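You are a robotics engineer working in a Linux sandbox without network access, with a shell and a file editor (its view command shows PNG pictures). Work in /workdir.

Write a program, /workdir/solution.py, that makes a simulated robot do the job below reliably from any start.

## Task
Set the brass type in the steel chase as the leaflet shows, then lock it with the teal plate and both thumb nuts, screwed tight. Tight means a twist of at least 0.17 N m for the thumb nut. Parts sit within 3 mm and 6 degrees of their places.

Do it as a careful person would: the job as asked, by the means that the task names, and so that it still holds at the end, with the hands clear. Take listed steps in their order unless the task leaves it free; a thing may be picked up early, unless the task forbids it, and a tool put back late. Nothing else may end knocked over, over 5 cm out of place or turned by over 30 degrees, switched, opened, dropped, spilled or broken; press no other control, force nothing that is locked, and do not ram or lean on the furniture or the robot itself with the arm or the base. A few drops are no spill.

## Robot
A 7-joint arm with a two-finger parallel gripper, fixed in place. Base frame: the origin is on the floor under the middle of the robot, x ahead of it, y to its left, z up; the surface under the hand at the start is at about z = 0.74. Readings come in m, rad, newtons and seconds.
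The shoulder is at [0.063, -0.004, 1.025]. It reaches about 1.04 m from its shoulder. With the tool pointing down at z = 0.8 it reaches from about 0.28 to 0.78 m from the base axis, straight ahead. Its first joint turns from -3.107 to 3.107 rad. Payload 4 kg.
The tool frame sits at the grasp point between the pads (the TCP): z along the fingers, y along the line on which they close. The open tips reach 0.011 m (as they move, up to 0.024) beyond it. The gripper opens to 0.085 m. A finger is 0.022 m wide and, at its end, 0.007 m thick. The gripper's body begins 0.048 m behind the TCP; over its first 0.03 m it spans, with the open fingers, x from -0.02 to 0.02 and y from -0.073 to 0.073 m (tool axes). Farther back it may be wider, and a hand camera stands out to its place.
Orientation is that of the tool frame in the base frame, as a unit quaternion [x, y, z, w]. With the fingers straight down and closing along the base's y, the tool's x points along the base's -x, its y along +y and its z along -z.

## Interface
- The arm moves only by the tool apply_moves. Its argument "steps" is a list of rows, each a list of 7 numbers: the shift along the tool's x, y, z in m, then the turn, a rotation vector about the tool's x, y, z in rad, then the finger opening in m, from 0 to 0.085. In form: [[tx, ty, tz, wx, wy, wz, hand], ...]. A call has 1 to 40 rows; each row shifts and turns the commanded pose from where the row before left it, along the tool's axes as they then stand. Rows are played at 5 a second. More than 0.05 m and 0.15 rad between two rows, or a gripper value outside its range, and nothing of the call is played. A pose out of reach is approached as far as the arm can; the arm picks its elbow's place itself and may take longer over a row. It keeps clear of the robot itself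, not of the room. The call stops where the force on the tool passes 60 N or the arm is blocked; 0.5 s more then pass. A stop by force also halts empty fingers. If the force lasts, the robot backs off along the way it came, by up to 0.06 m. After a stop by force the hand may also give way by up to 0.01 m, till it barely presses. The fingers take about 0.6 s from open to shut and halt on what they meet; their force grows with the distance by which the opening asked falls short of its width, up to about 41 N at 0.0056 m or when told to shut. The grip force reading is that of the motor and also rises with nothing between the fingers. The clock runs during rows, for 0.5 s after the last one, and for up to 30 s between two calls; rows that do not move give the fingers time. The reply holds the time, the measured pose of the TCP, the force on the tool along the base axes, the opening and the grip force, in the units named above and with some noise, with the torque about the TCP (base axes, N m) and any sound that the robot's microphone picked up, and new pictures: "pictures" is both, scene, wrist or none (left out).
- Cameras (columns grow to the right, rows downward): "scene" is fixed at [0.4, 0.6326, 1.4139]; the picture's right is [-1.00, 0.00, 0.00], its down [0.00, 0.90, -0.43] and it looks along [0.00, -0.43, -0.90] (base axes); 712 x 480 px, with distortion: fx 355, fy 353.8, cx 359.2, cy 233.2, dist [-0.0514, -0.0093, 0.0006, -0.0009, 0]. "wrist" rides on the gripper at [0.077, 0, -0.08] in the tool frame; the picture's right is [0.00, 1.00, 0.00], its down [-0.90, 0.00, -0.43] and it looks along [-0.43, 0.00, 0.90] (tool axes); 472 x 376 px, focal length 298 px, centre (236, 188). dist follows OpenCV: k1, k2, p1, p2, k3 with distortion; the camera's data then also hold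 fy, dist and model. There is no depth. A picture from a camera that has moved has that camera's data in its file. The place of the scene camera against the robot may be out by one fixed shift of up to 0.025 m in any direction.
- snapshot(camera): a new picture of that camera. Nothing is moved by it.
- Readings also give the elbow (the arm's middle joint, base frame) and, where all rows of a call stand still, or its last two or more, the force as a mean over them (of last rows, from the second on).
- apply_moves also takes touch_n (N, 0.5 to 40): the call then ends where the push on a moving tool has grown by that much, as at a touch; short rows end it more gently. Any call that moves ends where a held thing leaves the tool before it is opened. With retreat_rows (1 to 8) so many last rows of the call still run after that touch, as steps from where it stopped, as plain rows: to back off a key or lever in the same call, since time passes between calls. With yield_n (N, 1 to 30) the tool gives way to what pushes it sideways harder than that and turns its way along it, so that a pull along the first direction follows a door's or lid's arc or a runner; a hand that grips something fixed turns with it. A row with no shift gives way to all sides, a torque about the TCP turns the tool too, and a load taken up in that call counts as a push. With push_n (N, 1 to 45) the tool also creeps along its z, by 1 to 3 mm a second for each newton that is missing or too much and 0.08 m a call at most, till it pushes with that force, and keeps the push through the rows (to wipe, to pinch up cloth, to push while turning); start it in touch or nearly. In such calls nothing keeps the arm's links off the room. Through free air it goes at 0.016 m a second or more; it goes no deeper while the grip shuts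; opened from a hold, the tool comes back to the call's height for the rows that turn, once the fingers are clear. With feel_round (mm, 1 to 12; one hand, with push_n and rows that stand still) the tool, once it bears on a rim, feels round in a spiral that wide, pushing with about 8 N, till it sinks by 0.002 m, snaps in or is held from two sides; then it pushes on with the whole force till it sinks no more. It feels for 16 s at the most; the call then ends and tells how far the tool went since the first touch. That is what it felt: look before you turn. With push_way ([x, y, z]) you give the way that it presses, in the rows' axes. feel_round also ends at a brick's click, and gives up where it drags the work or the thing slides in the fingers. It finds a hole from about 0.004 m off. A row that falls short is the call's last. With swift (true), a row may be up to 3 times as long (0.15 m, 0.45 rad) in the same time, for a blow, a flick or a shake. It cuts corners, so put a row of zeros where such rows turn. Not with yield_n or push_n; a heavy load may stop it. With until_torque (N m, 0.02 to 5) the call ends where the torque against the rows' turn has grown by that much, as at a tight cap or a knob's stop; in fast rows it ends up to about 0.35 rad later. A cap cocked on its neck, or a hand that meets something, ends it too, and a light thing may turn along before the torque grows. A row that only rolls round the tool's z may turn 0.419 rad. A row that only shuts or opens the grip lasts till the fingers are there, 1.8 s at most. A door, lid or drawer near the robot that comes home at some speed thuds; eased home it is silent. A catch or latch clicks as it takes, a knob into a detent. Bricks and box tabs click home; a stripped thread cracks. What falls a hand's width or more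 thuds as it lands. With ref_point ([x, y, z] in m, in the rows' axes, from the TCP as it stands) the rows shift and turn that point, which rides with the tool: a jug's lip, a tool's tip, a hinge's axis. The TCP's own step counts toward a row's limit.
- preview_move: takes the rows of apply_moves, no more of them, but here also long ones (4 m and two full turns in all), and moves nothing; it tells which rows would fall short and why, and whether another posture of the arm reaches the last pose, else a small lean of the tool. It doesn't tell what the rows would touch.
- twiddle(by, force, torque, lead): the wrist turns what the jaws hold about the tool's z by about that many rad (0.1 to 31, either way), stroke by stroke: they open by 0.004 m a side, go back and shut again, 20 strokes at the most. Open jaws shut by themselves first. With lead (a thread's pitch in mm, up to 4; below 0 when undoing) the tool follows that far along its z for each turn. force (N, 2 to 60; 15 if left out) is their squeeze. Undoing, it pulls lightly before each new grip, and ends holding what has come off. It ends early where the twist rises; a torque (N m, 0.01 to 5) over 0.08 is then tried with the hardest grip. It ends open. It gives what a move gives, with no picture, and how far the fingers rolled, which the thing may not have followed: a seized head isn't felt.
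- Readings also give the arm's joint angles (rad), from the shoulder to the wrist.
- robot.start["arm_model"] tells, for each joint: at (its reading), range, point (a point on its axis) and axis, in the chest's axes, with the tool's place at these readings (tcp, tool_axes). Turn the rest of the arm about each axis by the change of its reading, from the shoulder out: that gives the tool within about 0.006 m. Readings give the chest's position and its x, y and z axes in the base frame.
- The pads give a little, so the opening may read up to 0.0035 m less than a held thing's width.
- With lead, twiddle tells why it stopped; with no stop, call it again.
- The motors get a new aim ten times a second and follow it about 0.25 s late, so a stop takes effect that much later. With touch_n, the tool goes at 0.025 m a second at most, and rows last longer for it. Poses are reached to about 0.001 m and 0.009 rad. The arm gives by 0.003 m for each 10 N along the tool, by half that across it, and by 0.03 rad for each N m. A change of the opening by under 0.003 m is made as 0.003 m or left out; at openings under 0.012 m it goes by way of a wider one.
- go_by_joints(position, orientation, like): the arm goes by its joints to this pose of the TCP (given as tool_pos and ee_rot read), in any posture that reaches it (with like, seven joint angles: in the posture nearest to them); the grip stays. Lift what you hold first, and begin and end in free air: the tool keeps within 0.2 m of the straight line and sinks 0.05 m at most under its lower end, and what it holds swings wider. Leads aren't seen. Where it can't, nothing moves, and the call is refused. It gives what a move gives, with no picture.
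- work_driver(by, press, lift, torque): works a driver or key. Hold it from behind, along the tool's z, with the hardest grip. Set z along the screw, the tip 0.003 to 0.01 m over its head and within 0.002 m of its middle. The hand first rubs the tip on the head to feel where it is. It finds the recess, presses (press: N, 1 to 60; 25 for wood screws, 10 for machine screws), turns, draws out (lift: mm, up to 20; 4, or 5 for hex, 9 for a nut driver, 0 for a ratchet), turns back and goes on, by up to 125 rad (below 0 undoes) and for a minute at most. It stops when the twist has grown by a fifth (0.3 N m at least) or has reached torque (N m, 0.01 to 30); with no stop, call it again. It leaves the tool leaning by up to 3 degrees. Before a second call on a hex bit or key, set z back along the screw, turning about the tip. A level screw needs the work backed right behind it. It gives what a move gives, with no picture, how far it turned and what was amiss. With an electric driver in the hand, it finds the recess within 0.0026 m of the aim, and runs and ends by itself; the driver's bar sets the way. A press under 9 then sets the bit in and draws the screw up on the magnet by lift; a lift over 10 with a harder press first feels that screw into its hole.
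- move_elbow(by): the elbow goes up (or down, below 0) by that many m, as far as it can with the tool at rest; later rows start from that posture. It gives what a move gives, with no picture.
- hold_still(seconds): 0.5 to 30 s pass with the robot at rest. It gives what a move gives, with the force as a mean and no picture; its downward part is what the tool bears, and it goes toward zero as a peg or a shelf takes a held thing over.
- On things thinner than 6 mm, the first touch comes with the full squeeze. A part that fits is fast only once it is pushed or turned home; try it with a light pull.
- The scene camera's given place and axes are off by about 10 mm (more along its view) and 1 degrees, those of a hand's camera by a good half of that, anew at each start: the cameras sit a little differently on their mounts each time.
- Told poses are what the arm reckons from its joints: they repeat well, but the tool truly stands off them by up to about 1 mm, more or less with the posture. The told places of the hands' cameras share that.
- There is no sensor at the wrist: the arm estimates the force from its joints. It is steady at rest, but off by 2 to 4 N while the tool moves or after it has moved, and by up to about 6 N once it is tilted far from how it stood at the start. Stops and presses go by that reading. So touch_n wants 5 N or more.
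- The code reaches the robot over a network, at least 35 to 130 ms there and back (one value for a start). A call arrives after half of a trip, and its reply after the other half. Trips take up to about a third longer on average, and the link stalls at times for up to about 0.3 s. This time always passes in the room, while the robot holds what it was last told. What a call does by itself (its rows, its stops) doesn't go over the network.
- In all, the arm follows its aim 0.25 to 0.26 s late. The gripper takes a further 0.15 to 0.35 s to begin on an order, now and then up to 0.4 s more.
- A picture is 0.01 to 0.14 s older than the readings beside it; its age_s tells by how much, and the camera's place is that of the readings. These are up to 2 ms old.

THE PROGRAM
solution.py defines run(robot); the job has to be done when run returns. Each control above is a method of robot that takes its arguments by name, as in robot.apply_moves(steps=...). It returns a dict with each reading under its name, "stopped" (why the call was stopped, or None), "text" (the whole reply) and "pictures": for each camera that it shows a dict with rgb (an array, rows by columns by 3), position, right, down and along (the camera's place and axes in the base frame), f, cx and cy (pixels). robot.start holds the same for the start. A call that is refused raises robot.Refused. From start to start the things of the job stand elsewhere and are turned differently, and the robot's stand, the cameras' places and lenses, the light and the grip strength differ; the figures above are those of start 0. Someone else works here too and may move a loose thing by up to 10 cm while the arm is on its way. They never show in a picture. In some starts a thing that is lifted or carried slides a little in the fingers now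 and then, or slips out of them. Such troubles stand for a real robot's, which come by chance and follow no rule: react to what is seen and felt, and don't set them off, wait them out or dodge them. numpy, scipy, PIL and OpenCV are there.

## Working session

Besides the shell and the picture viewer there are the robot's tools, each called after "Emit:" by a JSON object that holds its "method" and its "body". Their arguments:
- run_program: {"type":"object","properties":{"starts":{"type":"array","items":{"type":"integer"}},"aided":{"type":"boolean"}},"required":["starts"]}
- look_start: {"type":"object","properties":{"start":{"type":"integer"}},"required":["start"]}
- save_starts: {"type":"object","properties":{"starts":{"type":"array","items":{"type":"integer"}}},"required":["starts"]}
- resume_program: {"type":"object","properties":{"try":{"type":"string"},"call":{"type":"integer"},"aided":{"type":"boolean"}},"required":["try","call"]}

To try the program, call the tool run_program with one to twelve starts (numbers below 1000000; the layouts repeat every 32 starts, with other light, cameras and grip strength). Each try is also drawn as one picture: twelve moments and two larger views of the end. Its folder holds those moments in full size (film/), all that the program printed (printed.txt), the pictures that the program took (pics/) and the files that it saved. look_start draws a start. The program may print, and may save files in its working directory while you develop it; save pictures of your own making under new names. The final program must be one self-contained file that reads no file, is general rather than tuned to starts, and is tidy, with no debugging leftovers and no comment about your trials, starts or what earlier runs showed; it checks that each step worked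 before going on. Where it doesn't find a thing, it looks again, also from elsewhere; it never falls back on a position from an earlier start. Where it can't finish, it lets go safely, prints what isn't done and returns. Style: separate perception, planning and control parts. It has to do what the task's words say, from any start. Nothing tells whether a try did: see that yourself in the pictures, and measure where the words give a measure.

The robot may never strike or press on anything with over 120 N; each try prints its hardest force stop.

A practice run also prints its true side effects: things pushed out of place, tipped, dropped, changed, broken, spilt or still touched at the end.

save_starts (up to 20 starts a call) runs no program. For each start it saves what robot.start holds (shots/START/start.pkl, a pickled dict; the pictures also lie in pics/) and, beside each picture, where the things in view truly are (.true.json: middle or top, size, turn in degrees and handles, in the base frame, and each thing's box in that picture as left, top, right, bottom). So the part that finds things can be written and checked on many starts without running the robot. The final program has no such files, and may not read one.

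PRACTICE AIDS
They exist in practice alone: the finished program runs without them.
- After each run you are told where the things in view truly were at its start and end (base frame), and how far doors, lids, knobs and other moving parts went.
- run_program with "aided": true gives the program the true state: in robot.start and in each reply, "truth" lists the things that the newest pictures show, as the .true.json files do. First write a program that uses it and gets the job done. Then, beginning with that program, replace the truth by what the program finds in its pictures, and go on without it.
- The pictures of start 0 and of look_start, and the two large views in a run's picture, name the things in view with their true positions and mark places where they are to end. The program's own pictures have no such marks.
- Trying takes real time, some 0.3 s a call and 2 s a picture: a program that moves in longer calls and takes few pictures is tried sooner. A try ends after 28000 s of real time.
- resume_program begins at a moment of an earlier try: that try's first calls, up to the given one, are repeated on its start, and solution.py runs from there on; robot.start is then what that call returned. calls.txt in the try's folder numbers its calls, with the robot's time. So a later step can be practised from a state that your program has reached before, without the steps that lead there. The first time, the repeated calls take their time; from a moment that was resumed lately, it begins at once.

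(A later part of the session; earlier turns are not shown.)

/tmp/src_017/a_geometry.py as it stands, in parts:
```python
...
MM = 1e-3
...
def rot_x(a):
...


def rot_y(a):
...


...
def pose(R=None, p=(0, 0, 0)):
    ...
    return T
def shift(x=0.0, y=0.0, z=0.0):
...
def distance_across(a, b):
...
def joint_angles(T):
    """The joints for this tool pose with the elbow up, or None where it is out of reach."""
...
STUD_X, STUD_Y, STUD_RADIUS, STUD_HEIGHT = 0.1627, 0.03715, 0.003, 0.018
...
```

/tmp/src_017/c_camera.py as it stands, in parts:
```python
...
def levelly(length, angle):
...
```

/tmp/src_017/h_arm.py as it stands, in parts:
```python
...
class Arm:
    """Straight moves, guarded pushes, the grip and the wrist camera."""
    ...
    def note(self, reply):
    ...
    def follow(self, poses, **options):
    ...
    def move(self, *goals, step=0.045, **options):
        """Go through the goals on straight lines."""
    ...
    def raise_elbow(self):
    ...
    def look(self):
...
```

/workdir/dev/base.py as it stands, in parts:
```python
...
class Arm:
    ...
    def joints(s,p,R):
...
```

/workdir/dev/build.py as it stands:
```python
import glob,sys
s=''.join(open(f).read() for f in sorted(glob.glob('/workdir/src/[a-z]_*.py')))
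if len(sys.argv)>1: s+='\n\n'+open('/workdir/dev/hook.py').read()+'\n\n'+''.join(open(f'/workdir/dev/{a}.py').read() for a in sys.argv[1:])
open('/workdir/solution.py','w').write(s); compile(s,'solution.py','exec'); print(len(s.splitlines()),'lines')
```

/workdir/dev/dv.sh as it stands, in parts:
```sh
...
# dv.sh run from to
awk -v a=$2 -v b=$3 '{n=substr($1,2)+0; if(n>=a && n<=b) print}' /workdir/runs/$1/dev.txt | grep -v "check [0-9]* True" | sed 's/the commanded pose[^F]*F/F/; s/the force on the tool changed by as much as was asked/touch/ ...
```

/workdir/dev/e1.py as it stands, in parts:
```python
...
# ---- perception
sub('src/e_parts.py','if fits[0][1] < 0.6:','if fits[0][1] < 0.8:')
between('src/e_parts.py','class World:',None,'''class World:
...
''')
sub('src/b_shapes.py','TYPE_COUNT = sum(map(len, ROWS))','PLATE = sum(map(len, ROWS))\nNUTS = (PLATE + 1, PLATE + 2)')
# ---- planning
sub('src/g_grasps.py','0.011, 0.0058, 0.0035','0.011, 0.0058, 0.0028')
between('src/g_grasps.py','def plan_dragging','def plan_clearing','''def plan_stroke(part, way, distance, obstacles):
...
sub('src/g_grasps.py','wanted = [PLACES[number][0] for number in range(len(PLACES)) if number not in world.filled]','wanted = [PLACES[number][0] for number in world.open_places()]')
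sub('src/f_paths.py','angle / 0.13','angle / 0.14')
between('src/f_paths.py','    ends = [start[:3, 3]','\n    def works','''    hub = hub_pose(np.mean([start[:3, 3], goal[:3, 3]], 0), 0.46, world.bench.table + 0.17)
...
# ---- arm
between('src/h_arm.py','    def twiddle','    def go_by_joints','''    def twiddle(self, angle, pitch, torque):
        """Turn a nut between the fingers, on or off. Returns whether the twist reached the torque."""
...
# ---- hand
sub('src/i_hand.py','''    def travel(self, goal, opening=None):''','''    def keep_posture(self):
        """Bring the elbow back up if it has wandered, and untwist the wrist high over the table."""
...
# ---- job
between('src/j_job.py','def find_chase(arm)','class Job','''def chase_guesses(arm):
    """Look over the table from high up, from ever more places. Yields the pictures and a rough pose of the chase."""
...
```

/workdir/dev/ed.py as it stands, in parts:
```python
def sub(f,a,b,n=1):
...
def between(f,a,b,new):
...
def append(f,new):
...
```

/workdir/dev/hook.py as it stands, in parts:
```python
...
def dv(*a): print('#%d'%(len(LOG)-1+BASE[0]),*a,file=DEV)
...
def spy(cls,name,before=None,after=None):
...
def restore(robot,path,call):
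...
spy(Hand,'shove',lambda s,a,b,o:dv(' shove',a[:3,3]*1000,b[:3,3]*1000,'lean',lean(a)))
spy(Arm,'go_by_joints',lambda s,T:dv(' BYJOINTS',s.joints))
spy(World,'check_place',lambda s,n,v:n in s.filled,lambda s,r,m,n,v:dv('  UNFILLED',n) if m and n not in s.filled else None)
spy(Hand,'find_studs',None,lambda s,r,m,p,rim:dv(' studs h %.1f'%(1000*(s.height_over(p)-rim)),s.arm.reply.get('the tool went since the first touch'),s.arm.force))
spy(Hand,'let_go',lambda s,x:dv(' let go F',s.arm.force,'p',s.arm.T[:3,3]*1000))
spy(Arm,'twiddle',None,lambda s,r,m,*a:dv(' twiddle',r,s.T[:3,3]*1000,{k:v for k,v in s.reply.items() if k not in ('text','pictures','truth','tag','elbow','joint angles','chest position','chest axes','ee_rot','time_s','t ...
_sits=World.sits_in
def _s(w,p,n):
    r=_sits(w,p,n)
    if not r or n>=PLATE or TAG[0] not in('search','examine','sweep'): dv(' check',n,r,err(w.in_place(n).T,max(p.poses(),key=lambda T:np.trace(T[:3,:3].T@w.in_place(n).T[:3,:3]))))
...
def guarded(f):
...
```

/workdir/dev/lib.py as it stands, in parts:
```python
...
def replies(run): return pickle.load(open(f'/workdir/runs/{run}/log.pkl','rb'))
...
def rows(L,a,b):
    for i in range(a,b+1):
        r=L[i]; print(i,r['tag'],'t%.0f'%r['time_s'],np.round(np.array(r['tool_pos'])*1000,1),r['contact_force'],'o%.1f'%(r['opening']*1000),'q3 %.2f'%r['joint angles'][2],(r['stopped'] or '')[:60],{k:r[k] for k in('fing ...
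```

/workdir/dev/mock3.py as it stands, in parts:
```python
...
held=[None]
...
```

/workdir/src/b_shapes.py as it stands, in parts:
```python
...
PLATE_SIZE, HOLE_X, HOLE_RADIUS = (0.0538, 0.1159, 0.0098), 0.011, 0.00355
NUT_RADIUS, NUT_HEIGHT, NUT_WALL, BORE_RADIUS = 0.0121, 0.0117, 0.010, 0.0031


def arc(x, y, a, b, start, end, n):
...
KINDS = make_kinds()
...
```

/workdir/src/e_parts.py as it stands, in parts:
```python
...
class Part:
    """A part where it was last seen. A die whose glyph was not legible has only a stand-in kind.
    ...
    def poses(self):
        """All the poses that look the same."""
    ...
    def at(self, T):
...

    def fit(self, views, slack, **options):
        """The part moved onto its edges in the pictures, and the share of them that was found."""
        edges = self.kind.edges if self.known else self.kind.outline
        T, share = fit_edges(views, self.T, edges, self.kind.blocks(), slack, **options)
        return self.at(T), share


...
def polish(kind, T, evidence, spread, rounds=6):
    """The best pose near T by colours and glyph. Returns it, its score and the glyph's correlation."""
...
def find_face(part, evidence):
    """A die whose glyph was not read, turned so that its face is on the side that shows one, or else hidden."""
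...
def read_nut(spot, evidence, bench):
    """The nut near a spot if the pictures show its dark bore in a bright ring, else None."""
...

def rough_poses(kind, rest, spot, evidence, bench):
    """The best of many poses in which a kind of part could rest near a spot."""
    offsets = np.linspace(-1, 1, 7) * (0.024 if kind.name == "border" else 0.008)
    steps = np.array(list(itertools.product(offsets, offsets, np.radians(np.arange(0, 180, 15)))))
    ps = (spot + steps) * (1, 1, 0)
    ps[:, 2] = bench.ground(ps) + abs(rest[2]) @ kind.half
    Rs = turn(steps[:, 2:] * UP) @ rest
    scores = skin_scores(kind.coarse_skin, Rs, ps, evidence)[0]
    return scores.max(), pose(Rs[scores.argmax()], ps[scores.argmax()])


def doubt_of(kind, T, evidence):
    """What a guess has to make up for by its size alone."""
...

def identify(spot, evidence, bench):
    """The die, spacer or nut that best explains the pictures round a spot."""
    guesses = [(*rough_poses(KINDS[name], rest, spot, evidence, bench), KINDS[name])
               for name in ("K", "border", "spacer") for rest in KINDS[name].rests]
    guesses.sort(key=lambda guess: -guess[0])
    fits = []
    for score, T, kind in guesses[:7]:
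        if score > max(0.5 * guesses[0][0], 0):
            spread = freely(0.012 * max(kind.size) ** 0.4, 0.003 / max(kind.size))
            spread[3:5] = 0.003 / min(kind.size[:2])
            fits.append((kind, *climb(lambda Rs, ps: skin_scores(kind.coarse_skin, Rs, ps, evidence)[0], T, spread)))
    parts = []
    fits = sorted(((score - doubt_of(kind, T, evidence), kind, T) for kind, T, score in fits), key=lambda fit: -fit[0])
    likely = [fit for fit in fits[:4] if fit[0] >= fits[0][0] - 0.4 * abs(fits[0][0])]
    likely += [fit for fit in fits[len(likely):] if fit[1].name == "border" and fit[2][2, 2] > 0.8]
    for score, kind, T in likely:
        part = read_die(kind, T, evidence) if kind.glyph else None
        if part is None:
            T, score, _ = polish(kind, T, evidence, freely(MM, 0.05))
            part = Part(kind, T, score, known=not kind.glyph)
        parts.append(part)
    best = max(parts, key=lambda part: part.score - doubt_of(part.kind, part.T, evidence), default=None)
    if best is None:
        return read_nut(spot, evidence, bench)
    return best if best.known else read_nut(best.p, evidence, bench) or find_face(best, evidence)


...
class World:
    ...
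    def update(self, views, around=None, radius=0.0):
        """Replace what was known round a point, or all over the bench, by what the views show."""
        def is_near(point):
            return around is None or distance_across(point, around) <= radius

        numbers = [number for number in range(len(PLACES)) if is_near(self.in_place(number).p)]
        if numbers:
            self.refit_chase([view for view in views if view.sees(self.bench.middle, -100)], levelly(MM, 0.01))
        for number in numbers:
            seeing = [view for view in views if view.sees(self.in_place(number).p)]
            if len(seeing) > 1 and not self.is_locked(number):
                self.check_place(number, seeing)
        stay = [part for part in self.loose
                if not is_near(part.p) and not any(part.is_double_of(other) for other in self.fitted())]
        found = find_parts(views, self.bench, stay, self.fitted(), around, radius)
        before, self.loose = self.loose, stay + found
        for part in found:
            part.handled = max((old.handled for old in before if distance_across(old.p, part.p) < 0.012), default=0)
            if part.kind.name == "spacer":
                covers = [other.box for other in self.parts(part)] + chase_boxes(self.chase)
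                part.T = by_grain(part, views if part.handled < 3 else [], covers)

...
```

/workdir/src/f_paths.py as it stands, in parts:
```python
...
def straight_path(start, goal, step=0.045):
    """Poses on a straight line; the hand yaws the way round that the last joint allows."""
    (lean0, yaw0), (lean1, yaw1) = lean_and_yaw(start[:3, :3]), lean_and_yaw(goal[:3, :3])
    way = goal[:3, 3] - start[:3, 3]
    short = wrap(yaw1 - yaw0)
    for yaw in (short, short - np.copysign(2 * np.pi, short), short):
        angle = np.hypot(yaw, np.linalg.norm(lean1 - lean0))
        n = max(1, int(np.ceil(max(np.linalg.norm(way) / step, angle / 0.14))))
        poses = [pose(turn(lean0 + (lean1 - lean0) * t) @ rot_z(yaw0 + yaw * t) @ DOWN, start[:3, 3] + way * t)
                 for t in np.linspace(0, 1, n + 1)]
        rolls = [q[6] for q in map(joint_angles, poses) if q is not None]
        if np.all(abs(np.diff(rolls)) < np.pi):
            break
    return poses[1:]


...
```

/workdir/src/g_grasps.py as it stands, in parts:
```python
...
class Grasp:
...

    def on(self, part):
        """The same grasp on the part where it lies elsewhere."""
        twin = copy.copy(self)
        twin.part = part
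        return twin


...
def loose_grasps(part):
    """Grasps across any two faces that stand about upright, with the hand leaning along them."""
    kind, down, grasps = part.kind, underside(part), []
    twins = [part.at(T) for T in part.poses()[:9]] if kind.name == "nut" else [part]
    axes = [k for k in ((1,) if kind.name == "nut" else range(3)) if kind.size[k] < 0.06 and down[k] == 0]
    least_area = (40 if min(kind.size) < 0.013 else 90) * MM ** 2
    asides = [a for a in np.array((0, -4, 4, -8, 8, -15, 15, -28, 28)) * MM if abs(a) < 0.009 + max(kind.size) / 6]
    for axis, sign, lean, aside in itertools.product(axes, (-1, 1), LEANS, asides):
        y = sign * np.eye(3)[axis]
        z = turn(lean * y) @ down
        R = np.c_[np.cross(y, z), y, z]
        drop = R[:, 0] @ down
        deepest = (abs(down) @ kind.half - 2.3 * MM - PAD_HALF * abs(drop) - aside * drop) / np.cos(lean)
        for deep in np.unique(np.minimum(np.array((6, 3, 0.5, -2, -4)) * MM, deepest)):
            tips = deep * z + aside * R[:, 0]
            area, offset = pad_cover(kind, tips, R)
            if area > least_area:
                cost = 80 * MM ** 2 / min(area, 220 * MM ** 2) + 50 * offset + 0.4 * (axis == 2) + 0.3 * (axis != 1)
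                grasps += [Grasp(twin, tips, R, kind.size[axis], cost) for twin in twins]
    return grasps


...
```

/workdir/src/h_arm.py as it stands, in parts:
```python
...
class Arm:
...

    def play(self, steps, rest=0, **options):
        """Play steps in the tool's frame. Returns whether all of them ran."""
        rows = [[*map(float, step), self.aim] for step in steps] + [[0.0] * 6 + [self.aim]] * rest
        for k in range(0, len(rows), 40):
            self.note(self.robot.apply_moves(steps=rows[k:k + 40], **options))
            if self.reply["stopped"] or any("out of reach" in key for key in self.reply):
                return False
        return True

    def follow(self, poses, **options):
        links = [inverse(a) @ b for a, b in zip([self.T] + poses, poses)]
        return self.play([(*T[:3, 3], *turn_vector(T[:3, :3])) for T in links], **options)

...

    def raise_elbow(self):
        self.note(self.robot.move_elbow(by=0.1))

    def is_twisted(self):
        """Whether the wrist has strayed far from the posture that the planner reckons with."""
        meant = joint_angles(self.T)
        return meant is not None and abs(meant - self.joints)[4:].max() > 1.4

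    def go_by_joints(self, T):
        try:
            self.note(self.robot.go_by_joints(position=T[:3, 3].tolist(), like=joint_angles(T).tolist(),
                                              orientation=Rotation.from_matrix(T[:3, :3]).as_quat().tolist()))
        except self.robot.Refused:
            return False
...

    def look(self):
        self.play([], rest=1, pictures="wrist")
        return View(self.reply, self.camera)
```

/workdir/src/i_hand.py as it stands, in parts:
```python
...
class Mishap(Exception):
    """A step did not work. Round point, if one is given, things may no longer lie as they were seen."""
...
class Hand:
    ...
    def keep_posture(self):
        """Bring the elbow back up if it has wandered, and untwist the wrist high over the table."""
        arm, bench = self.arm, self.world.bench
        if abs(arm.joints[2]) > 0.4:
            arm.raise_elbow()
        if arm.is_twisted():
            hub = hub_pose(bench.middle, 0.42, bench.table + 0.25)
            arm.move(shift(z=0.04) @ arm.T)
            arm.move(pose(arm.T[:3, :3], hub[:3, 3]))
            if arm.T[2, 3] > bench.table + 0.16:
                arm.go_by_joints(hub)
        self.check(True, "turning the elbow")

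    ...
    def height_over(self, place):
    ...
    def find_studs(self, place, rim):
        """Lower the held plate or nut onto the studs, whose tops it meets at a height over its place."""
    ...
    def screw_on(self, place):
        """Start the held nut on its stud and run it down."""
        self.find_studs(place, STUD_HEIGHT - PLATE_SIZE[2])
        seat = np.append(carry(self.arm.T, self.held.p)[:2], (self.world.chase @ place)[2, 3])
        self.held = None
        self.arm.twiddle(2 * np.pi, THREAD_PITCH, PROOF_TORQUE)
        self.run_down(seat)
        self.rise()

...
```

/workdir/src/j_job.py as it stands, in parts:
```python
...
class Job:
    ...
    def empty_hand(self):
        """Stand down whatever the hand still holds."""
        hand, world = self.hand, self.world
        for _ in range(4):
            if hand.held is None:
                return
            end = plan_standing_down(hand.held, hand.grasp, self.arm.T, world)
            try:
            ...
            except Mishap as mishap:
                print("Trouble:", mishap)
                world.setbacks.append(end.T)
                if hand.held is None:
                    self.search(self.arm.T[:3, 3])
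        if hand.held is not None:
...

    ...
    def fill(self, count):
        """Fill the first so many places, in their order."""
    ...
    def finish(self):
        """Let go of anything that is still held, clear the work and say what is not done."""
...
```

```bash
cd /workdir; sed -n 1,260p src/a_geometry.py | grep -n "" | sed -n '95,260p' | cut -d: -f2-
```

```text
def box(low, high, T=np.eye(4)):
    """A box as the pose of its middle and its half sizes."""
    low, high = np.array(low, float), np.array(high, float)
    return T @ pose(p=(low + high) / 2), abs(high - low) / 2


CORNERS = np.array(list(itertools.product((-1, 1), repeat=3)), float)


def pack(boxes):
    return np.array([T for T, _ in boxes]), np.array([half for _, half in boxes])


def gaps(Ta, half_a, Tb, half_b):
    """The gaps between pairs of boxes, along the axis that parts them best; below zero they overlap."""
    A, B = Ta[:, :3, :3].transpose(0, 2, 1), Tb[:, :3, :3].transpose(0, 2, 1)
    crossed = np.cross(A[:, :, None], B[:, None]).reshape(-1, 9, 3)
    sizes = np.linalg.norm(crossed, axis=2, keepdims=True)
    axes = np.concatenate([A, B, np.where(sizes > 0.05, crossed / (sizes + 1e-12), A[:, :1])], 1)
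    apart = abs(axes @ (Tb[:, :3, 3:] - Ta[:, :3, 3:]))
    extents = abs(axes @ Ta[:, :3, :3]) @ half_a[..., None] + abs(axes @ Tb[:, :3, :3]) @ half_b[..., None]
    return (apart - extents).max((1, 2))


def hidden(points, eye, boxes):
    """Which points lie behind one of the boxes, seen from eye."""
    out = np.zeros(len(points), bool)
    for T, half in boxes:
        start = (points - T[:3, 3]) @ T[:3, :3]
        way = (eye - T[:3, 3]) @ T[:3, :3] - start
        way = np.where(abs(way) < 1e-12, 1e-12, way)
        a, b = (3e-5 - half - start) / way, (half - 3e-5 - start) / way
        out |= np.maximum(np.minimum(a, b).max(1), 0) < np.minimum(np.maximum(a, b).min(1), 1)
    return out


def along_lines(lines, step):
    """Points on the lines, clear of their ends, with their directions and line numbers."""
    points, ways, numbers = [], [], []
    for k, (a, b) in enumerate(np.array(lines, float)):
        length = np.linalg.norm(b - a)
        margin = min(MM, length / 4)
        n = max(1, round((length - 2 * margin) / step))
        t = (margin + (np.arange(n) + 0.5) / n * (length - 2 * margin)) / length
        points.append(a + t[:, None] * (b - a))
        ways.append(np.tile((b - a) / length, (n, 1)))
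        numbers += [k] * n
    return np.vstack(points), np.vstack(ways), np.array(numbers)


def loop_lines(loop, z):
    return [((*loop[i - 1], z), (*loop[i], z)) for i in range(len(loop))]


# =============================================================================
# Shapes: the robot
# =============================================================================

DOWN = np.diag([-1.0, 1.0, -1.0])
SHOULDER = np.array([0.06, 0.0, 1.0248])
UPPER_ARM, FOREARM, HAND = 0.4207, 0.3144, 0.3095
WIDE_OPEN = 0.085
CAMERA_MOUNT = pose(np.array([[0, 1, 0], [-0.9029, 0, -0.4298], [-0.4298, 0, 0.9029]]).T, (0.0769, 0, -0.0795))
PAD_HALF, PAD_LENGTH = 0.011, 0.0374

# Knuckles, palm and wrist, the block on the palm's back, the camera and the housing above it.
HAND_BLOCKS = (((-0.02, -0.068, -0.1), (0.02, 0.068, -0.045)), ((-0.044, -0.044, -0.36), (0.044, 0.044, -0.078)),
               ((-0.058, -0.025, -0.145), (0, 0.025, -0.095)), ((0.04, -0.02, -0.125), (0.105, 0.02, -0.068)),
               ((0, -0.05, -0.185), (0.08, 0.05, -0.135)))


def tip_reach(opening):
    """How far the finger tips stand beyond the TCP."""
    return 0.024 - 0.05715 + np.sqrt(0.05715 ** 2 - (opening / 2 - 0.0062) ** 2)


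def finger_boxes(opening, T=np.eye(4), margin=0.0):
    """Both fingers: pad, the rib behind it and the links above."""
    tip, m, boxes = tip_reach(opening), margin, []
    for s in (-1, 1):
        y = opening / 2
        boxes += [box((-PAD_HALF - m, s * (y - m / 3), tip - 0.04), (PAD_HALF + m, s * (y + 0.0075 + m), tip + m), T),
                  box((-0.008 - m, s * (y + 0.004), tip - 0.04), (0.008 + m, s * (y + 0.012 + m), tip - 0.007 + m), T),
                  box((-0.019 - m, s * (y - m / 3), tip - 0.09), (0.019 + m, s * (y + 0.032 + m), tip - 0.031 + m), T)]
    return boxes


def hand_boxes(opening):
    return finger_boxes(opening) + [box(low, high) for low, high in HAND_BLOCKS]


def finger_lines(opening):
    """The edges of the pads that the wrist camera sees."""
    tip, lines = tip_reach(opening), []
    top, w = tip - PAD_LENGTH, PAD_HALF
    for s in (-1, 1):
        face, front, inner, outer = [s * (opening / 2 + d * MM) for d in (-0.42, 0, 0.8, 5.85)]
        lines += [((w, inner, top), (w, inner, tip - 0.004)), ((w, outer, top), (w, outer, tip - 0.004)),
                  ((w, inner, top), (w, outer, top)), ((-w, face, top), (-w, face, tip - 0.004)),
                  ((-0.007, face, tip), (0.007, face, tip)),
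                  ((0.0095, front, tip - 0.0018), (0.0095, outer, tip - 0.0018))]
    return np.array(lines) + (0.7 * MM, 0, 0)


def joint_angles(T):
    """The joints for this tool pose with the elbow up, or None where it is out of reach."""
    wrist = T[:3, 3] - HAND * T[:3, 2] - SHOULDER
    d = np.linalg.norm(wrist)
    if not UPPER_ARM - FOREARM < d < UPPER_ARM + FOREARM:
        return None
    elbow = np.pi - np.arccos((UPPER_ARM ** 2 + FOREARM ** 2 - d * d) / (2 * UPPER_ARM * FOREARM))
    lift = np.arccos(wrist[2] / d) - np.arccos((UPPER_ARM ** 2 + d * d - FOREARM ** 2) / (2 * UPPER_ARM * d))
    pan = np.arctan2(wrist[1], wrist[0])
    M = (rot_z(pan) @ rot_y(lift + elbow)).T @ T[:3, :3] @ np.diag([-1.0, -1.0, 1.0])
    return np.array([pan, lift, 0, elbow, -np.arctan2(M[1, 2], M[0, 2]), np.arccos(np.clip(M[2, 2], -1, 1)),
                     -np.arctan2(M[2, 1], -M[2, 0])])


def joint_room(T):
    """How far the joints stay from their limits, a stretched arm and a straight wrist at this pose."""
    q = joint_angles(T)
    if q is None:
        return -1.0
    return min(q[3] - 0.25, 2.53 - q[3], q[5] - 0.15, 2.04 - q[5], 2.4 - abs(q[4]), (3.0 - abs(q[6])) / 2)


def reachable(T):
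    return joint_room(T) > 0.1


# =============================================================================
# Shapes: the chase (x along the channels from their closed end, z up from their floor)
# =============================================================================

TABLE_Z = 0.74
CHASE_BACK, RAIL_END, CHASE_END, CHASE_HALF = 0.0112, 0.1232, 0.1805, 0.0595
ROW_PITCH, CHANNEL, RAIL_HEIGHT, CHASE_BASE = 0.03775, 0.0215, 0.008, 0.012
CHASE_MIDDLE = ((CHASE_END - CHASE_BACK) / 2, 0, 0)
STUD_X, STUD_Y, STUD_RADIUS, STUD_HEIGHT = 0.1627, 0.03715, 0.003, 0.018


def chase_shape():
    """The chase's edges and the boxes that it is made of."""
    ys = [-CHASE_HALF] + [k * ROW_PITCH + s * CHANNEL / 2 for k in (-1, 0, 1) for s in (-1, 1)] + [CHASE_HALF]
    top = [(-CHASE_BACK, ys[0])]
    for i in range(0, 8, 2):
        top += [(0, ys[i - 1]), (0, ys[i])] if i else []
        top += [(RAIL_END, ys[i]), (RAIL_END, ys[i + 1])]
    top += [(-CHASE_BACK, ys[-1])]
    apron = [(RAIL_END, ys[0]), (CHASE_END, ys[0]), (CHASE_END, ys[-1]), (RAIL_END, ys[-1])]
    lines = loop_lines(top, RAIL_HEIGHT) + loop_lines(top, -0.4 * MM)[2:-1] + loop_lines(apron, -0.7 * MM)[1:]
    boxes = [((-CHASE_BACK, ys[0], -CHASE_BASE), (CHASE_END, ys[-1], 0)),
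             ((-CHASE_BACK, ys[0], -MM), (0, ys[-1], RAIL_HEIGHT))]
    boxes += [((-MM, ys[i], -MM), (RAIL_END, ys[i + 1], RAIL_HEIGHT)) for i in range(0, 8, 2)]
    return lines, boxes


CHASE_LINES, CHASE_BLOCKS = chase_shape()
STUD_BLOCKS = [((STUD_X - STUD_RADIUS, y - STUD_RADIUS, 0), (STUD_X + STUD_RADIUS, y + STUD_RADIUS, STUD_HEIGHT))
               for y in (STUD_Y, -STUD_Y)]
CHASE_EDGES = along_lines(CHASE_LINES, 3 * MM)


def chase_boxes(chase):
    return [box(low, high, chase) for low, high in CHASE_BLOCKS + STUD_BLOCKS]
```

```bash
cd /workdir; grep -n "BYJOINTS" runs/018_*/dev.txt | cut -c1-150; grep -n "place 18" runs/018_start25/dev.txt | head -1; awk '/place 18/{f=1} f' runs/018_start25/dev.txt | grep -v "check [0-9]* True" | sed 's/the commanded pose[^F]*F/F/; s/  */ /g' | cut -c1-200 | head -90
```

```text
runs/018_start14/dev.txt:1:#0  BYJOINTS [-0.8  0.5 -1.1  1.6  0.4  1.3  2.7]
runs/018_start16/dev.txt:1:#0  BYJOINTS [ 0.4  0.5 -0.3  1.3  0.1  1.4  2.5]
runs/018_start19/dev.txt:1:#0  BYJOINTS [ 0.5  0.6 -0.2  1.3  0.1  1.3  2.5]
runs/018_start19/dev.txt:94:#394  BYJOINTS [2.1 0.1 1.9 2.4 0.6 0.2 2.3]
runs/018_start19/dev.txt:158:#522  BYJOINTS [ 2.5 -1.   1.3  1.8  1.   1.6 -0. ]
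runs/018_start20/dev.txt:1:#0  BYJOINTS [-0.4  0.3 -1.   1.5  0.3  1.4  2.5]
runs/018_start22/dev.txt:1:#0  BYJOINTS [ 0.9  0.3 -0.   1.6  0.   1.3  2.2]
runs/018_start23/dev.txt:1:#0  BYJOINTS [ 0.7  0.2 -0.1  1.6  0.   1.3  2.3]
runs/018_start24/dev.txt:1:#0  BYJOINTS [-0.   0.5  0.6  1.3 -0.3  1.4 -2.5]
runs/018_start25/dev.txt:1:#0  BYJOINTS [-0.8  0.2  0.   1.6 -0.   1.3 -2.3]
runs/018_start25/dev.txt:330:#961  BYJOINTS [ 0.5  0.4  0.8  1.7 -0.3  1.2 -3. ]
runs/018_start25/dev.txt:336:#979  BYJOINTS [-0.8  0.6 -1.3  1.6  0.6  1.3  2.9]
runs/018_start25/dev.txt:365:#1053  BYJOINTS [ 0.5  0.4  0.7  1.7 -0.3  1.2 -3. ]
runs/018_start25/dev.txt:371:#1071  BYJOINTS [-0.8  0.6 -1.2  1.6  0.6  1.3  2.9]
runs/018_start25/dev.txt:400:#1144  BYJOINTS [ 0.5  0.4  0.8  1.7 -0.3  1.2 -3. ]
runs/018_start25/dev.txt:406:#1162  BYJOINTS [-0.8  0.6 -1.3  1.6  0.6  1.3  2.9]
runs/018_start25/dev.txt:434:#1225  BYJOINTS [ 0.6  1.3  2.1  1.7 -1.2  2.  -3.1]
runs/018_start25/dev.txt:441:#1244  BYJOINTS [ 0.5  0.4  0.8  1.7 -0.3  1.2 -3. ]
runs/018_start25/dev.txt:447:#1262  BYJOINTS [-0.8  0.6 -1.3  1.6  0.6  1.3  2.9]
runs/018_start25/dev.txt:476:#1337  BYJOINTS [ 0.6  0.4  0.9  1.7 -0.3  1.2 -3. ]
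runs/018_start25/dev.txt:482:#1355  BYJOINTS [-0.8  0.6 -1.3  1.6  0.6  1.4  2.9]
runs/018_start25/dev.txt:511:#1428  BYJOINTS [ 0.5  0.4  0.8  1.7 -0.3  1.2 -3. ]
runs/018_start25/dev.txt:517:#1446  BYJOINTS [-0.8  0.7 -1.3  1.6  0.6  1.4  2.9]
runs/018_start26/dev.txt:1:#0  BYJOINTS [-0.4  0.4 -1.1  1.5  0.4  1.5  2.4]
runs/018_start26/dev.txt:57:#254  BYJOINTS [ 1.4  0.6  1.9  2.2 -1.2  1.  -1.8]
runs/018_start28/dev.txt:1:#0  BYJOINTS [ 0.8  0.2 -0.1  1.7  0.   1.3  2.3]
runs/018_start29/dev.txt:1:#0  BYJOINTS [ 0.6  0.3 -0.2  1.6  0.1  1.2  2.4]
runs/018_start29/dev.txt:89:#370  BYJOINTS [ 1.5  0.2  1.9  2.4  1.9 -0.5  1.6]
runs/018_start29/dev.txt:95:#400  BYJOINTS [-1.4  0.2 -1.5  2.3  0.6  0.1  2.8]
runs/018_start31/dev.txt:1:#0  BYJOINTS [ 0.3  0.3  0.8  1.6 -0.2  1.3 -2.7]
262:#792 == place 18 nut cpu 117
#792 == place 18 nut cpu 117
#799 examine nut@[ 405 -299 746] t0f -> nut@[ 405 -299 746] t0f d [ 0.2 -0.3 0. ]
#802 hover [0.1 0.3 0. ] [-0. -0. -0.] lean 0 spare 12
#806 took w24.8 [-0.4 0. -0.4] [ 0. 0. -0.] F [-0.9 -1.4 0.2]
#808 bring hold [0.2 0. 0.2] [ 0. -0. -0.] chase [ 0.9 -0.4 0. ] [ 0. 0. -0.2]
#812 STOP find_studs stopped in row 10: it sank and bears again, or is held from two sides; F [0.5, -1.7, 1.8] p [ 599.3 -110.9 794.7]
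#812 studs h -2.5 [-0.0003, 0.0001, -0.0004] [ 0.5 -1.7 1.8]
#813 twiddle False [ 599.5 -109.4 793.5] {'wrist_torque': [0.07, -0.38, -0.01], 'opening': 0.0376, 'fingers rolled': 6.283, 'strokes': 3}
#815 twiddle False [ 599.9 -109.9 789.9] {'wrist_torque': [0.14, -0.08, 0.01], 'opening': 0.0376, 'fingers rolled': 12.566, 'strokes': 6}
#817 twiddle False [ 600.1 -110.4 789.2] {'wrist_torque': [0.01, -0.21, 0.02], 'opening': 0.0376, 'fingers rolled': 12.566, 'strokes': 6}
#819 STOP twiddle the twist at the wrist rose to the torque asked for F [-0.3, 0.3, 0.6] p [ 600. -110. 789.3]
#819 twiddle True [ 600. -110. 789.3] {'wrist_torque': [0.09, -0.11, 0.03], 'opening': 0.0367, 'fingers rolled': 6.37, 'strokes': 6}
#820 == place 18 nut cpu 119
#826 examine nut@[ 600 -110 768] t0 -> None d 
#826 == place 18 nut cpu 120
#830 STOP twiddle the twist at the wrist rose to the torque asked for F [-0.7, 0.3, 0.5] p [ 599.6 -110.1 791.1]
#830 twiddle True [ 599.6 -110.1 791.1] {'wrist_torque': [0.0, -0.12, 0.09], 'opening': 0.0376, 'fingers rolled': 0.279, 'strokes': 2}
#831 twiddle False [ 599.9 -110.1 791.2] {'wrist_torque': [-0.02, 0.1, 0.09], 'opening': 0.0367, 'fingers rolled': 0.995, 'strokes': 1}
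#839 examine nut@[ 600 -110 768] t0 -> None d 
#839 == place 19 nut cpu 121
#846 examine nut@[ 704 -390 746] t0f -> nut@[ 703 -390 746] t0f d [-0.5 -0. 0. ]
#848 hover [ 0.2 -0.3 0. ] [ 0. -0. -0.] lean 12 spare 12
#852 took w24.5 [-0.7 0. -0.2] [-0. -0.2 -0. ] F [ 1.3 1.3 -0.6]
#853 STOP put_down stopped in row 6: the held thing left the tool; F [-0.9, -0.6, -1.3] p [ 621.8 -332.1 816.3]
#854 MISHAP the nut slipped out of the fingers
#854 search [ 621.7 -332.2 816.3]
#863 found ['nut@[ 648 -352 752] t0f']
#863 == place 19 nut cpu 124
#870 examine nut@[ 648 -352 752] t0f -> nut@[ 648 -352 752] t0f d [-0.2 -0.1 0. ]
#872 hover [ 0.1 -0.1 0. ] [-0. -0. -0.] lean 0 spare 12
#876 STOP take stopped in row 2: the held thing left the tool; F [-1.5, 0.5, 0.3] p [ 647.4 -352.3 815. ]
#877 MISHAP the nut slipped out of the fingers
#877 search [ 647.5 -352.2 814.8]
#885 found ['nut@[ 688 -368 746] t0f']
#885 == place 19 nut cpu 127
#892 examine nut@[ 688 -368 746] t0f -> nut@[ 688 -368 746] t0f d [ 0.3 -0.4 0. ]
#895 hover [ 1.2 0.4 -0. ] [-0. -0. 0.] lean 11 spare 12
#899 took w24.8 [ 0.1 0. -0. ] [-0. -0.1 0. ] F [-1.3 0. 0.1]
#901 let go F [ 1.5 -0.3 1.4] p [ 521.4 -261.6 773.5]
#903 put nut@[ 521 -261 752] t0f lean 12
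#903 == place 19 nut cpu 128
#909 examine nut@[ 521 -261 752] t0f -> nut@[ 520 -261 752] t0f d [-1.2 0.2 -0. ]
#912 hover [-0.8 -0.2 -0. ] [ 0. -0. 0.] lean 0 spare 12
#916 took w24.8 [-1. 0. -0.3] [ 0. -0.2 0. ] F [-0.2 0.5 -0.6]
#918 bring hold [0.1 0. 0.9] [ 0. -0. 0.] chase [ 0.3 -0.3 0. ] [-0. 0. 0.2]
#921 STOP find_studs stopped in row 10: it sank and bears again, or is held from two sides; F [0.0, 0.9, 0.1] p [ 525.3 -109.5 788.7]
#921 studs h -9.1 [-0.0003, 0.0013, -0.0002] [0. 0.9 0.1]
#922 twiddle False [ 525.4 -109.3 788.7] {'wrist_torque': [0.1, -0.23, 0.11], 'opening': 0.0381, 'fingers rolled': 6.283, 'strokes': 3}
#924 twiddle False [ 525.8 -110.1 789.9] {'wrist_torque': [-0.03, 0.01, 0.12], 'opening': 0.0376, 'fingers rolled': 12.566, 'strokes': 6}
#926 twiddle False [ 524.9 -109.6 790.4] {'wrist_torque': [0.22, -0.06, 0.19], 'opening': 0.0376, 'fingers rolled': 12.566, 'strokes': 6}
#928 twiddle False [ 525.6 -109.9 790.4] {'wrist_torque': [-0.03, -0.18, 0.08], 'opening': 0.0376, 'fingers rolled': 12.566, 'strokes': 6}
#930 twiddle False [ 525.5 -109.4 790.6] {'wrist_torque': [-0.19, -0.09, 0.09], 'opening': 0.0376, 'fingers rolled': 12.566, 'strokes': 6}
#932 twiddle False [ 525.9 -109.4 790.2] {'wrist_torque': [0.36, -0.27, 0.09], 'opening': 0.0376, 'fingers rolled': 12.566, 'strokes': 6}
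#934 twiddle False [ 525.4 -109. 791.3] {'wrist_torque': [0.18, 0.03, -0.01], 'opening': 0.0364, 'fingers rolled': 12.566, 'strokes': 6}
#935 == place 19 nut cpu 130
#942 examine nut@[ 525 -110 768] t0 -> None d 
#942 == place 19 nut cpu 131
#947 twiddle False [ 525.7 -109.7 791. ] {'wrist_torque': [-0.05, -0.13, 0.03], 'opening': 0.0376, 'fingers rolled': 12.566, 'strokes': 5}
#949 twiddle False [ 525.2 -109.5 790.4] {'wrist_torque': [0.1, -0.01, 0.14], 'opening': 0.0367, 'fingers rolled': 12.566, 'strokes': 5}
#951 twiddle False [ 526.8 -110.2 789.5] {'wrist_torque': [-0.01, -0.1, 0.15], 'opening': 0.0376, 'fingers rolled': 12.566, 'strokes': 5}
#953 twiddle False [ 525.7 -110.2 789.6] {'wrist_torque': [0.31, -0.04, 0.01], 'opening': 0.0376, 'fingers rolled': 12.566, 'strokes': 5}
#955 twiddle False [ 525.8 -110.5 791.1] {'wrist_torque': [0.23, -0.11, 0.07], 'opening': 0.0376, 'fingers rolled': 12.566, 'strokes': 5}
#957 twiddle False [ 525.2 -108.8 788.8] {'wrist_torque': [0.08, -0.27, 0.08], 'opening': 0.0376, 'fingers rolled': 12.566, 'strokes': 5}
#961 BYJOINTS [ 0.5 0.4 0.8 1.7 -0.3 1.2 -3. ]
#969 examine nut@[ 526 -110 768] t0 -> None d 
#973 STOP twiddle it has come off its thread and is still held F [-1.1, -0.1, -0.4] p [ 524.8 -110.5 794.6]
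#973 twiddle False [ 524.8 -110.5 794.6] {'wrist_torque': [0.07, -0.09, 0.12], 'opening': 0.0245, 'fingers rolled': -3.665, 'strokes': 2}
#975 MISHAP the nut did not run down its stud
#979 BYJOINTS [-0.8 0.6 -1.3 1.6 0.6 1.3 2.9]
#982 let go F [-2.5 0.3 4.6] p [ 545.2 -212.9 773.3]
#984 put nut@[ 545 -213 752] t0f lean 0
#984 == place 19 nut cpu 132
#991 examine nut@[ 526 -110 768] t0 -> None d 
#991 == place 19 nut cpu 133
#999 examine nut@[ 545 -213 752] t0f -> nut@[ 545 -213 752] t0f d [ 0.4 0.6 -0. ]
#1002 hover [-0.8 -0.1 -0. ] [-0. -0. 0.] lean 0 spare 12
#1006 took w24.8 [0.1 0. 0. ] [ 0. -0.1 -0. ] F [-1. 0.2 -0.4]
#1009 bring hold [0.1 0. 0.9] [ 0. -0. 0.] chase [0.5 0.4 0. ] [-0. -0. 0.6]
#1013 STOP find_studs stopped in row 10: it sank and bears again, or is held from two sides; F [-2.3, -0.9, 0.5] p [ 525.2 -108.4 788.1]
#1013 studs h -9.4 [-0.0009, 0.0014, -0.0004] [-2.3 -0.9 0.5]
#1014 twiddle False [ 525. -109.6 788. ] {'wrist_torque': [0.18, -0.02, 0.16], 'opening': 0.0381, 'fingers rolled': 6.283, 'strokes': 3}
#1016 twiddle False [ 525.9 -109.3 790.5] {'wrist_torque': [0.17, -0.33, 0.11], 'opening': 0.0381, 'fingers rolled': 12.566, 'strokes': 6}
#1018 twiddle False [ 525.6 -110.1 790.4] {'wrist_torque': [0.04, -0.31, 0.07], 'opening': 0.0381, 'fingers rolled': 12.566, 'strokes': 6}
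#1020 twiddle False [ 525.2 -110.1 790.3] {'wrist_torque': [0.23, 0.08, 0.13], 'opening': 0.0376, 'fingers rolled': 12.566, 'strokes': 6}
#1022 twiddle False [ 526.2 -109.1 791.5] {'wrist_torque': [0.03, 0.02, 0.13], 'opening': 0.0376, 'fingers rolled': 12.566, 'strokes': 6}
#1024 twiddle False [ 526.1 -108.9 790. ] {'wrist_torque': [-0.01, -0.12, 0.14], 'opening': 0.0376, 'fingers rolled': 12.566, 'strokes': 6}
#1026 twiddle False [ 525.5 -109.7 790.8] {'wrist_torque': [0.07, -0.18, 0.01], 'opening': 0.0376, 'fingers rolled': 12.566, 'strokes': 6}
#1027 == place 19 nut cpu 136
#1034 examine nut@[ 526 -110 768] t0 -> None d 
#1034 == place 19 nut cpu 137
```

```bash
cd /workdir/dev; cat > t61.py <<'E'
from lib import *
import re
for d in sorted(glob.glob('/workdir/runs/01[78]_*')):
    run=os.path.basename(d); L=replies(run)
    q=[(i,round(r['joint angles'][2],2)) for i,r in enumerate(L) if r['tag']=='raise_elbow']
    bad=[x for x in q if abs(x[1])>.4]
    hs=re.findall(r'studs h (\S+)',open(d+'/dev.txt').read())
    print(run,len(q),bad[:6],len(bad),'studs',hs)
E
python3 t61.py; cat ed.py; grep -n "def squared_to" -A14 ../src/a_geometry.py
```

```text
017_start10 65 [(312, 0.46), (424, 0.44), (487, 0.5), (574, 0.41), (668, 0.42), (689, -0.42)] 10 studs ['-3.7', '-3.1', '-3.2']
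017_start12 54 [(15, 0.46), (65, -0.42), (393, 0.42), (609, 0.46), (748, 0.42)] 5 studs ['-4.7', '-2.6', '-2.9']
017_start13 63 [(15, 0.49), (130, 0.47), (163, 0.42), (314, 0.43), (695, 0.89)] 5 studs ['-5.7', '-2.9', '-3.9']
017_start2 77 [(267, 0.57), (311, 0.56), (727, 0.46), (771, 0.48), (774, 0.49), (837, -0.41)] 8 studs []
017_start21 51 [(172, 0.41), (279, 0.41), (351, 0.41), (447, 0.46)] 4 studs ['-4.5', '-1.9', '-1.4']
017_start3 60 [(15, 0.52), (176, 0.41), (254, 0.45), (272, 0.43), (483, 0.42), (574, 0.43)] 6 studs ['-4.1', '-3.8', '-2.1']
017_start30 64 [(91, 0.41), (216, 0.41), (239, 0.41), (447, 0.41), (558, 0.41), (713, 0.42)] 8 studs ['-3.6', '-3.5', '-4.0']
017_start4 65 [(15, 0.47), (135, 0.41), (394, 0.46), (591, 0.47), (637, 0.43), (699, 0.41)] 9 studs ['-5.2', '-2.7', '-2.3']
017_start5 13 [(78, 0.41), (89, 0.41), (143, 0.47)] 3 studs []
017_start6 132 [(15, 0.45), (80, 0.52), (97, 0.7), (235, 0.41), (261, 0.43), (285, 0.46)] 12 studs []
017_start7 96 [(26, -0.41), (79, 0.42), (129, 0.41), (375, 0.5), (556, 0.44), (589, -0.5)] 11 studs ['-3.6', '-3.1', '-3.3']
017_start8 68 [(15, 0.43), (80, 0.43), (446, 0.46), (485, 0.41), (613, 0.43), (671, -0.41)] 6 studs ['-3.3', '-1.5', '-1.9']
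018_start14 46 [(15, 0.41), (589, 0.58)] 2 studs ['-4.7', '-3.5', '-3.2']
018_start16 49 [(15, 0.49), (110, -0.45), (269, 0.46), (398, 0.58), (619, -0.41), (626, 0.5)] 9 studs ['-4.8', '-2.7', '-2.2']
018_start19 98 [(15, 0.49), (78, 0.42), (216, 0.41), (280, 0.45), (392, 0.68), (400, 2.62)] 56 studs ['-4.5', '-3.5', '-3.6']
018_start20 42 [(15, 0.43), (197, 0.41), (222, 0.43), (248, 0.45), (392, 0.45), (499, 0.46)] 7 studs ['-4.3', '-2.4', '-3.3']
018_start22 71 [(15, 0.48), (78, 0.43), (109, 0.49), (293, 0.48), (598, 0.43), (605, 0.44)] 9 studs ['-4.7', '-2.0', '-2.4']
018_start23 59 [(230, 0.52), (302, 0.59), (330, 0.41), (347, 0.45), (450, 0.42), (474, 0.43)] 11 studs ['-5.4', '-3.9', '-3.4']
018_start24 60 [(15, 0.46), (81, 0.41), (196, 0.41), (222, 0.44), (248, 0.43), (401, 0.45)] 7 studs ['-3.2', '-2.4', '-3.2']
018_start25 136 [(82, 0.41), (438, 0.43), (459, 0.41), (759, 0.44), (762, 0.42), (788, 0.44)] 19 studs ['-4.4', '-2.5', '-9.1', '-9.4', '-9.0', '-9.5', '-9.2', '-9.5', '-9.6']
018_start26 60 [(15, 0.41), (251, 0.56), (422, 0.43), (452, -0.89), (716, 0.47)] 5 studs ['-4.7', '-2.2', '-2.8']
018_start28 37 [(196, 0.41), (231, -0.49), (390, 0.42), (426, 0.42)] 4 studs []
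018_start29 71 [(15, 0.43), (77, 0.47), (177, 0.41), (222, 0.43), (368, 0.69), (398, 0.68)] 11 studs ['-3.8', '-2.2', '-2.9']
018_start31 57 [(15, 0.49), (322, 0.43), (423, 0.41), (551, 0.43), (576, 0.45)] 5 studs ['-5.9', '-2.5', '-3.9']
def sub(f,a,b,n=1):
    f='/workdir/'+f; s=open(f).read(); assert s.count(a)>=1,(f,a); s=s.replace(a,b) if n==0 else s.replace(a,b,n); open(f,'w').write(s)
def between(f,a,b,new):
    f='/workdir/'+f; s=open(f).read(); i=s.index(a); j=s.index(b,i) if b else len(s); open(f,'w').write(s[:i]+new+s[j:])
def append(f,new):
    open('/workdir/'+f,'a').write(new)
84:def squared_to(T, way):
85-    """The pose turned as little as can be so that one of its axes lies along a direction."""
86-    along = way @ T[:3, :3]
87-    axis = T[:3, abs(along).argmax()] * np.sign(along[abs(along).argmax()])
88-    about = np.cross(axis, way)
89-    return pose(turn(about / np.sinc(np.arccos(min(axis @ way, 1)) / np.pi)) @ T[:3, :3], T[:3, 3])
90-
91-
92-def distance_across(a, b):
93-    return np.hypot(a[0] - b[0], a[1] - b[1])
94-
95-
96-def box(low, high, T=np.eye(4)):
97-    """A box as the pose of its middle and its half sizes."""
98-    low, high = np.array(low, float), np.array(high, float)
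```

```bash
cd /workdir/dev; cp -r ../src /tmp/src_018; cat > /tmp/e.py <<'E'
import sys; sys.path.insert(0,'/workdir/dev')
from ed import *
# rows never too long, refusals recoverable
sub('src/f_paths.py',"""        angle = np.hypot(yaw, np.linalg.norm(lean1 - lean0))
        n = max(1, int(np.ceil(max(np.linalg.norm(way) / step, angle / 0.14))))""",
"""        angle = abs(yaw) + np.linalg.norm(lean1 - lean0)
        n = max(1, int(np.ceil(max(np.linalg.norm(way) / step, angle / 0.145))))""")
between('src/h_arm.py','    def play(','    def follow(','''    def call(self, control, **arguments):
        """Use one of the robot's controls. Returns whether it ran to its end."""
        try:
            self.note(control(**arguments))
        except self.robot.Refused:
            return False
        return not self.reply["stopped"] and not any("out of reach" in key for key in self.reply)

    def play(self, steps, rest=0, **options):
        """Play steps in the tool's frame. Returns whether all of them ran."""
        rows = [[*map(float, step), self.aim] for step in steps] + [[0.0] * 6 + [self.aim]] * rest
        return all(self.call(self.robot.apply_moves, steps=rows[k:k + 40], **options) for k in range(0, len(rows), 40))

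''')
between('src/h_arm.py','    def raise_elbow(','    def look(','''    def raise_elbow(self):
        self.call(self.robot.move_elbow, by=0.1)

    def is_twisted(self):
        """Whether the arm has strayed far from the posture that the planner reckons with."""
        meant = joint_angles(self.T)
        return abs(self.joints[2]) > 1.0 or meant is not None and abs(meant - self.joints).max() > 1.4

    def go_by_joints(self, T):
        return self.call(self.robot.go_by_joints, position=T[:3, 3].tolist(), like=joint_angles(T).tolist(),
                         orientation=Rotation.from_matrix(T[:3, :3]).as_quat().tolist())

''')
sub('src/i_hand.py',"""            arm.move(pose(arm.T[:3, :3], hub[:3, 3]))
            if arm.T[2, 3] > bench.table + 0.16:
                arm.go_by_joints(hub)
""","""            for start in (pose(arm.T[:3, :3], hub[:3, 3]), hub, shift(z=0.1) @ hub):
                arm.move(start)
                if arm.T[2, 3] > bench.table + 0.16 and arm.go_by_joints(hub):
                    break
""")
sub('src/i_hand.py','and untwist the wrist high over the table','and untwist the arm high over the table')
sub('src/j_job.py',"""                print("Trouble:", mishap)
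                world.setbacks.append(end.T)
""","""                print("Trouble:", mishap)
                if mishap.point is None:
                    world.setbacks.append(end.T)
""")
# nuts that lie upside down or on their rims
sub('src/e_parts.py','''    def fit(self, views, slack, **options):
        """The part moved onto its edges in the pictures, and the share of them that was found."""
''','''    def turned_over(self):
        return self.at(self.T @ TURN_OVER)

    def fit(self, views, slack, **options):
        """The part moved onto its edges in the pictures, and the share of them that was found."""
        if self.kind.name == "nut" and np.mean([self.T[:3, 2] @ (view.eye - self.p) for view in views]) < 0:
            twin, share = self.turned_over().fit(views, slack, **options)
            return twin.turned_over(), share
''')
sub('src/b_shapes.py',"""NUT_RADIUS, NUT_HEIGHT, NUT_WALL, BORE_RADIUS = 0.0121, 0.0117, 0.010, 0.0031
""","""NUT_RADIUS, NUT_HEIGHT, NUT_WALL, BORE_RADIUS = 0.0121, 0.0117, 0.010, 0.0031
TURN_OVER = pose(rot_x(np.pi))
""")
sub('src/e_parts.py','''            if part.kind.name == "spacer":
                covers''','''            if part.kind.name == "nut":
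                part.T = same_way_up(part, before)
            if part.kind.name == "spacer":
                covers''')
sub('src/e_parts.py','''def rough_poses(''','''def same_way_up(nut, before):
    """The pose of a nut, whose two ends look alike: as the nut that lay there before, if one did."""
    is_over = any(old.kind is nut.kind and distance_across(old.p, nut.p) < 0.02 and old.T[:3, 2] @ nut.T[:3, 2] < -0.5
                  for old in before)
    return nut.turned_over().T if is_over else nut.T


def rough_poses(''')
sub('src/g_grasps.py','''    def on(self, part):''','''    def turned_over(self):
        """The same grasp, for a part that has proved to lie the other way up."""
        twin = self.on(self.part.turned_over())
        twin.tool = TURN_OVER @ self.tool
        return twin

    def on(self, part):''')
sub('src/g_grasps.py','''    twins = [part.at(T) for T in part.poses()[:9]] if kind.name == "nut" else [part]''',
'''    twins = [part.at(T) for T in part.poses()[:9]] if kind.name == "nut" and down[2] else [part]''')
sub('src/i_hand.py','''        self.find_studs(place, STUD_HEIGHT - PLATE_SIZE[2])
''','''        self.find_studs(place, STUD_HEIGHT - PLATE_SIZE[2])
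        if self.height_over(place) < 1.5 * MM:
            self.held, self.grasp = self.held.turned_over(), self.grasp.turned_over()
            raise Mishap("the nut is upside down: it slides over the thread")
''')
sub('dev/hook.py',"spy(Arm,'go_by_joints',lambda s,T:dv(' BYJOINTS',s.joints))","""spy(Arm,'go_by_joints',lambda s,T:dv(' BYJOINTS',s.joints))
_call=Arm.call
def _c(s,control,**k):
    def f(**k):
        try: return control(**k)
        except s.robot.Refused as e: dv('  REFUSED',e); raise
    return _call(s,f,**k)
Arm.call=_c""")
E
python3 /tmp/e.py; cat mock3.py | head -40; grep -n "def twiddle" -A6 ../src/h_arm.py
```

```text
"""Dry run: real survey pictures, then stubs for what cannot be mocked."""
from mock2 import *
os.chdir('/tmp'); G=runpy.run_path('/workdir/solution.py'); g=G['run'].__globals__
m=Mock(sys.argv[1]); arm=g['Arm'](m); W,V=g['get_bearings'](arm); J=g['Job'](arm,W); J.first_survey(V)
print(len(W.loose),len(g['LOG']))
held=[None]
def rep(pic=False,_r=m.rep):
    d=_r(pic); d['opening']=max(arm.aim,J.hand.grasp.width if J.hand.held else 0) if not held[0] else held[0]; return d
m.rep=rep
_g=g['Arm'].grip
def grip(s,o,rest=3):
    held[0]=o+.008 if o<s.aim else None; _g(s,o,rest)
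g['Arm'].grip=grip
g['World'].check_place=lambda w,n,v:w.filled.add(n)
g['Arm'].twiddle=lambda s,*a:(held.__setitem__(0,None),True)[1]
g['confirm']=lambda p,*a:p; g['World'].update=lambda w,v,p=None,r=0:[(w.started.__setitem__(n,w.in_place(n)) if n>17 else w.filled.add(n)) for n in (17,18,19) if p is not None and np.allclose(p,w.in_place(n).p)]; g['World'].refit_chase=lambda *a:True
def fs(s,place,rim): s.bring(place); s.creep(s.over_place(place,rim-.003))
g['Hand'].find_studs=fs
names=[k.name for k,_ in PLACES]
for p in W.loose:
    if p.known: names.remove(p.kind.name)
for p in W.loose:
    if not p.known and names: p.kind=g['KINDS'][names.pop()]; p.known=True
J.work(); J.finish(); print('done',len(g['LOG']))
56:    def twiddle(self, angle, pitch, torque):
57-        """Turn a nut between the fingers, on or off. Returns whether the twist reached the torque."""
58-        self.note(self.robot.twiddle(by=angle, lead=float(np.copysign(pitch, angle)), torque=torque))
59-        self.aim = self.opening
60-        return "torque asked for" in (self.reply["stopped"] or "")
61-
62-    def raise_elbow(self):
```

```bash
cd /workdir/dev; cat > /tmp/e.py <<'E'
import sys; sys.path.insert(0,'/workdir/dev')
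from ed import *
sub('src/e_parts.py','''def identify(spot''','''def nut_on_rim(rival, evidence, bench):
    """The nut that stands on its rim, if that explains the pictures better than the rival guess does."""
    kind = KINDS["nut"]
    _, T = rough_poses(kind, rot_y(np.pi / 2), rival.p, evidence, bench)
    T, score, _ = polish(kind, T, evidence, levelly(2 * MM, 0.12))
    is_better = score - doubt_of(kind, T, evidence) > rival.score - doubt_of(rival.kind, rival.T, evidence)
    return Part(kind, T, score) if is_better else None


def identify(spot''')
sub('src/e_parts.py','''    return best if best.known else read_nut(best.p, evidence, bench) or find_face(best, evidence)''',
'''    if best.known:
        return best
    return read_nut(best.p, evidence, bench) or nut_on_rim(best, evidence, bench) or find_face(best, evidence)''')
E
python3 /tmp/e.py; grep -n "def levelly" -B6 -A4 ../src/*.py; cat > x_flip.py <<'E'
def x(robot):
    job=restore(robot,'/workdir/runs/018_start25',903); MAXM[0]=6
    try: job.fill(20)
    except GiveUp as e: print(e)
    job.finish()
run=guarded(x)
E
python3 build.py x_job; python3 mock3.py 009_start0 | tail -3; python3 build.py x_flip
```

```text
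../src/c_camera.py-113-
../src/c_camera.py-114-
../src/c_camera.py-115-def freely(length, angle):
../src/c_camera.py-116-    return np.array([length] * 3 + [angle] * 3)
../src/c_camera.py-117-
../src/c_camera.py-118-
../src/c_camera.py:119:def levelly(length, angle):
../src/c_camera.py-120-    return np.array([length, length, 1e-7, 1e-7, 1e-7, angle])
../src/c_camera.py-121-
../src/c_camera.py-122-
../src/c_camera.py-123-def fit_edges(views, T, edges, blocks, slack, covers=(), reaches=(4, 3, 2, 2), axes=np.eye(3)):
2777 lines
20 69
The type is set and locked.
done 694
2782 lines
```

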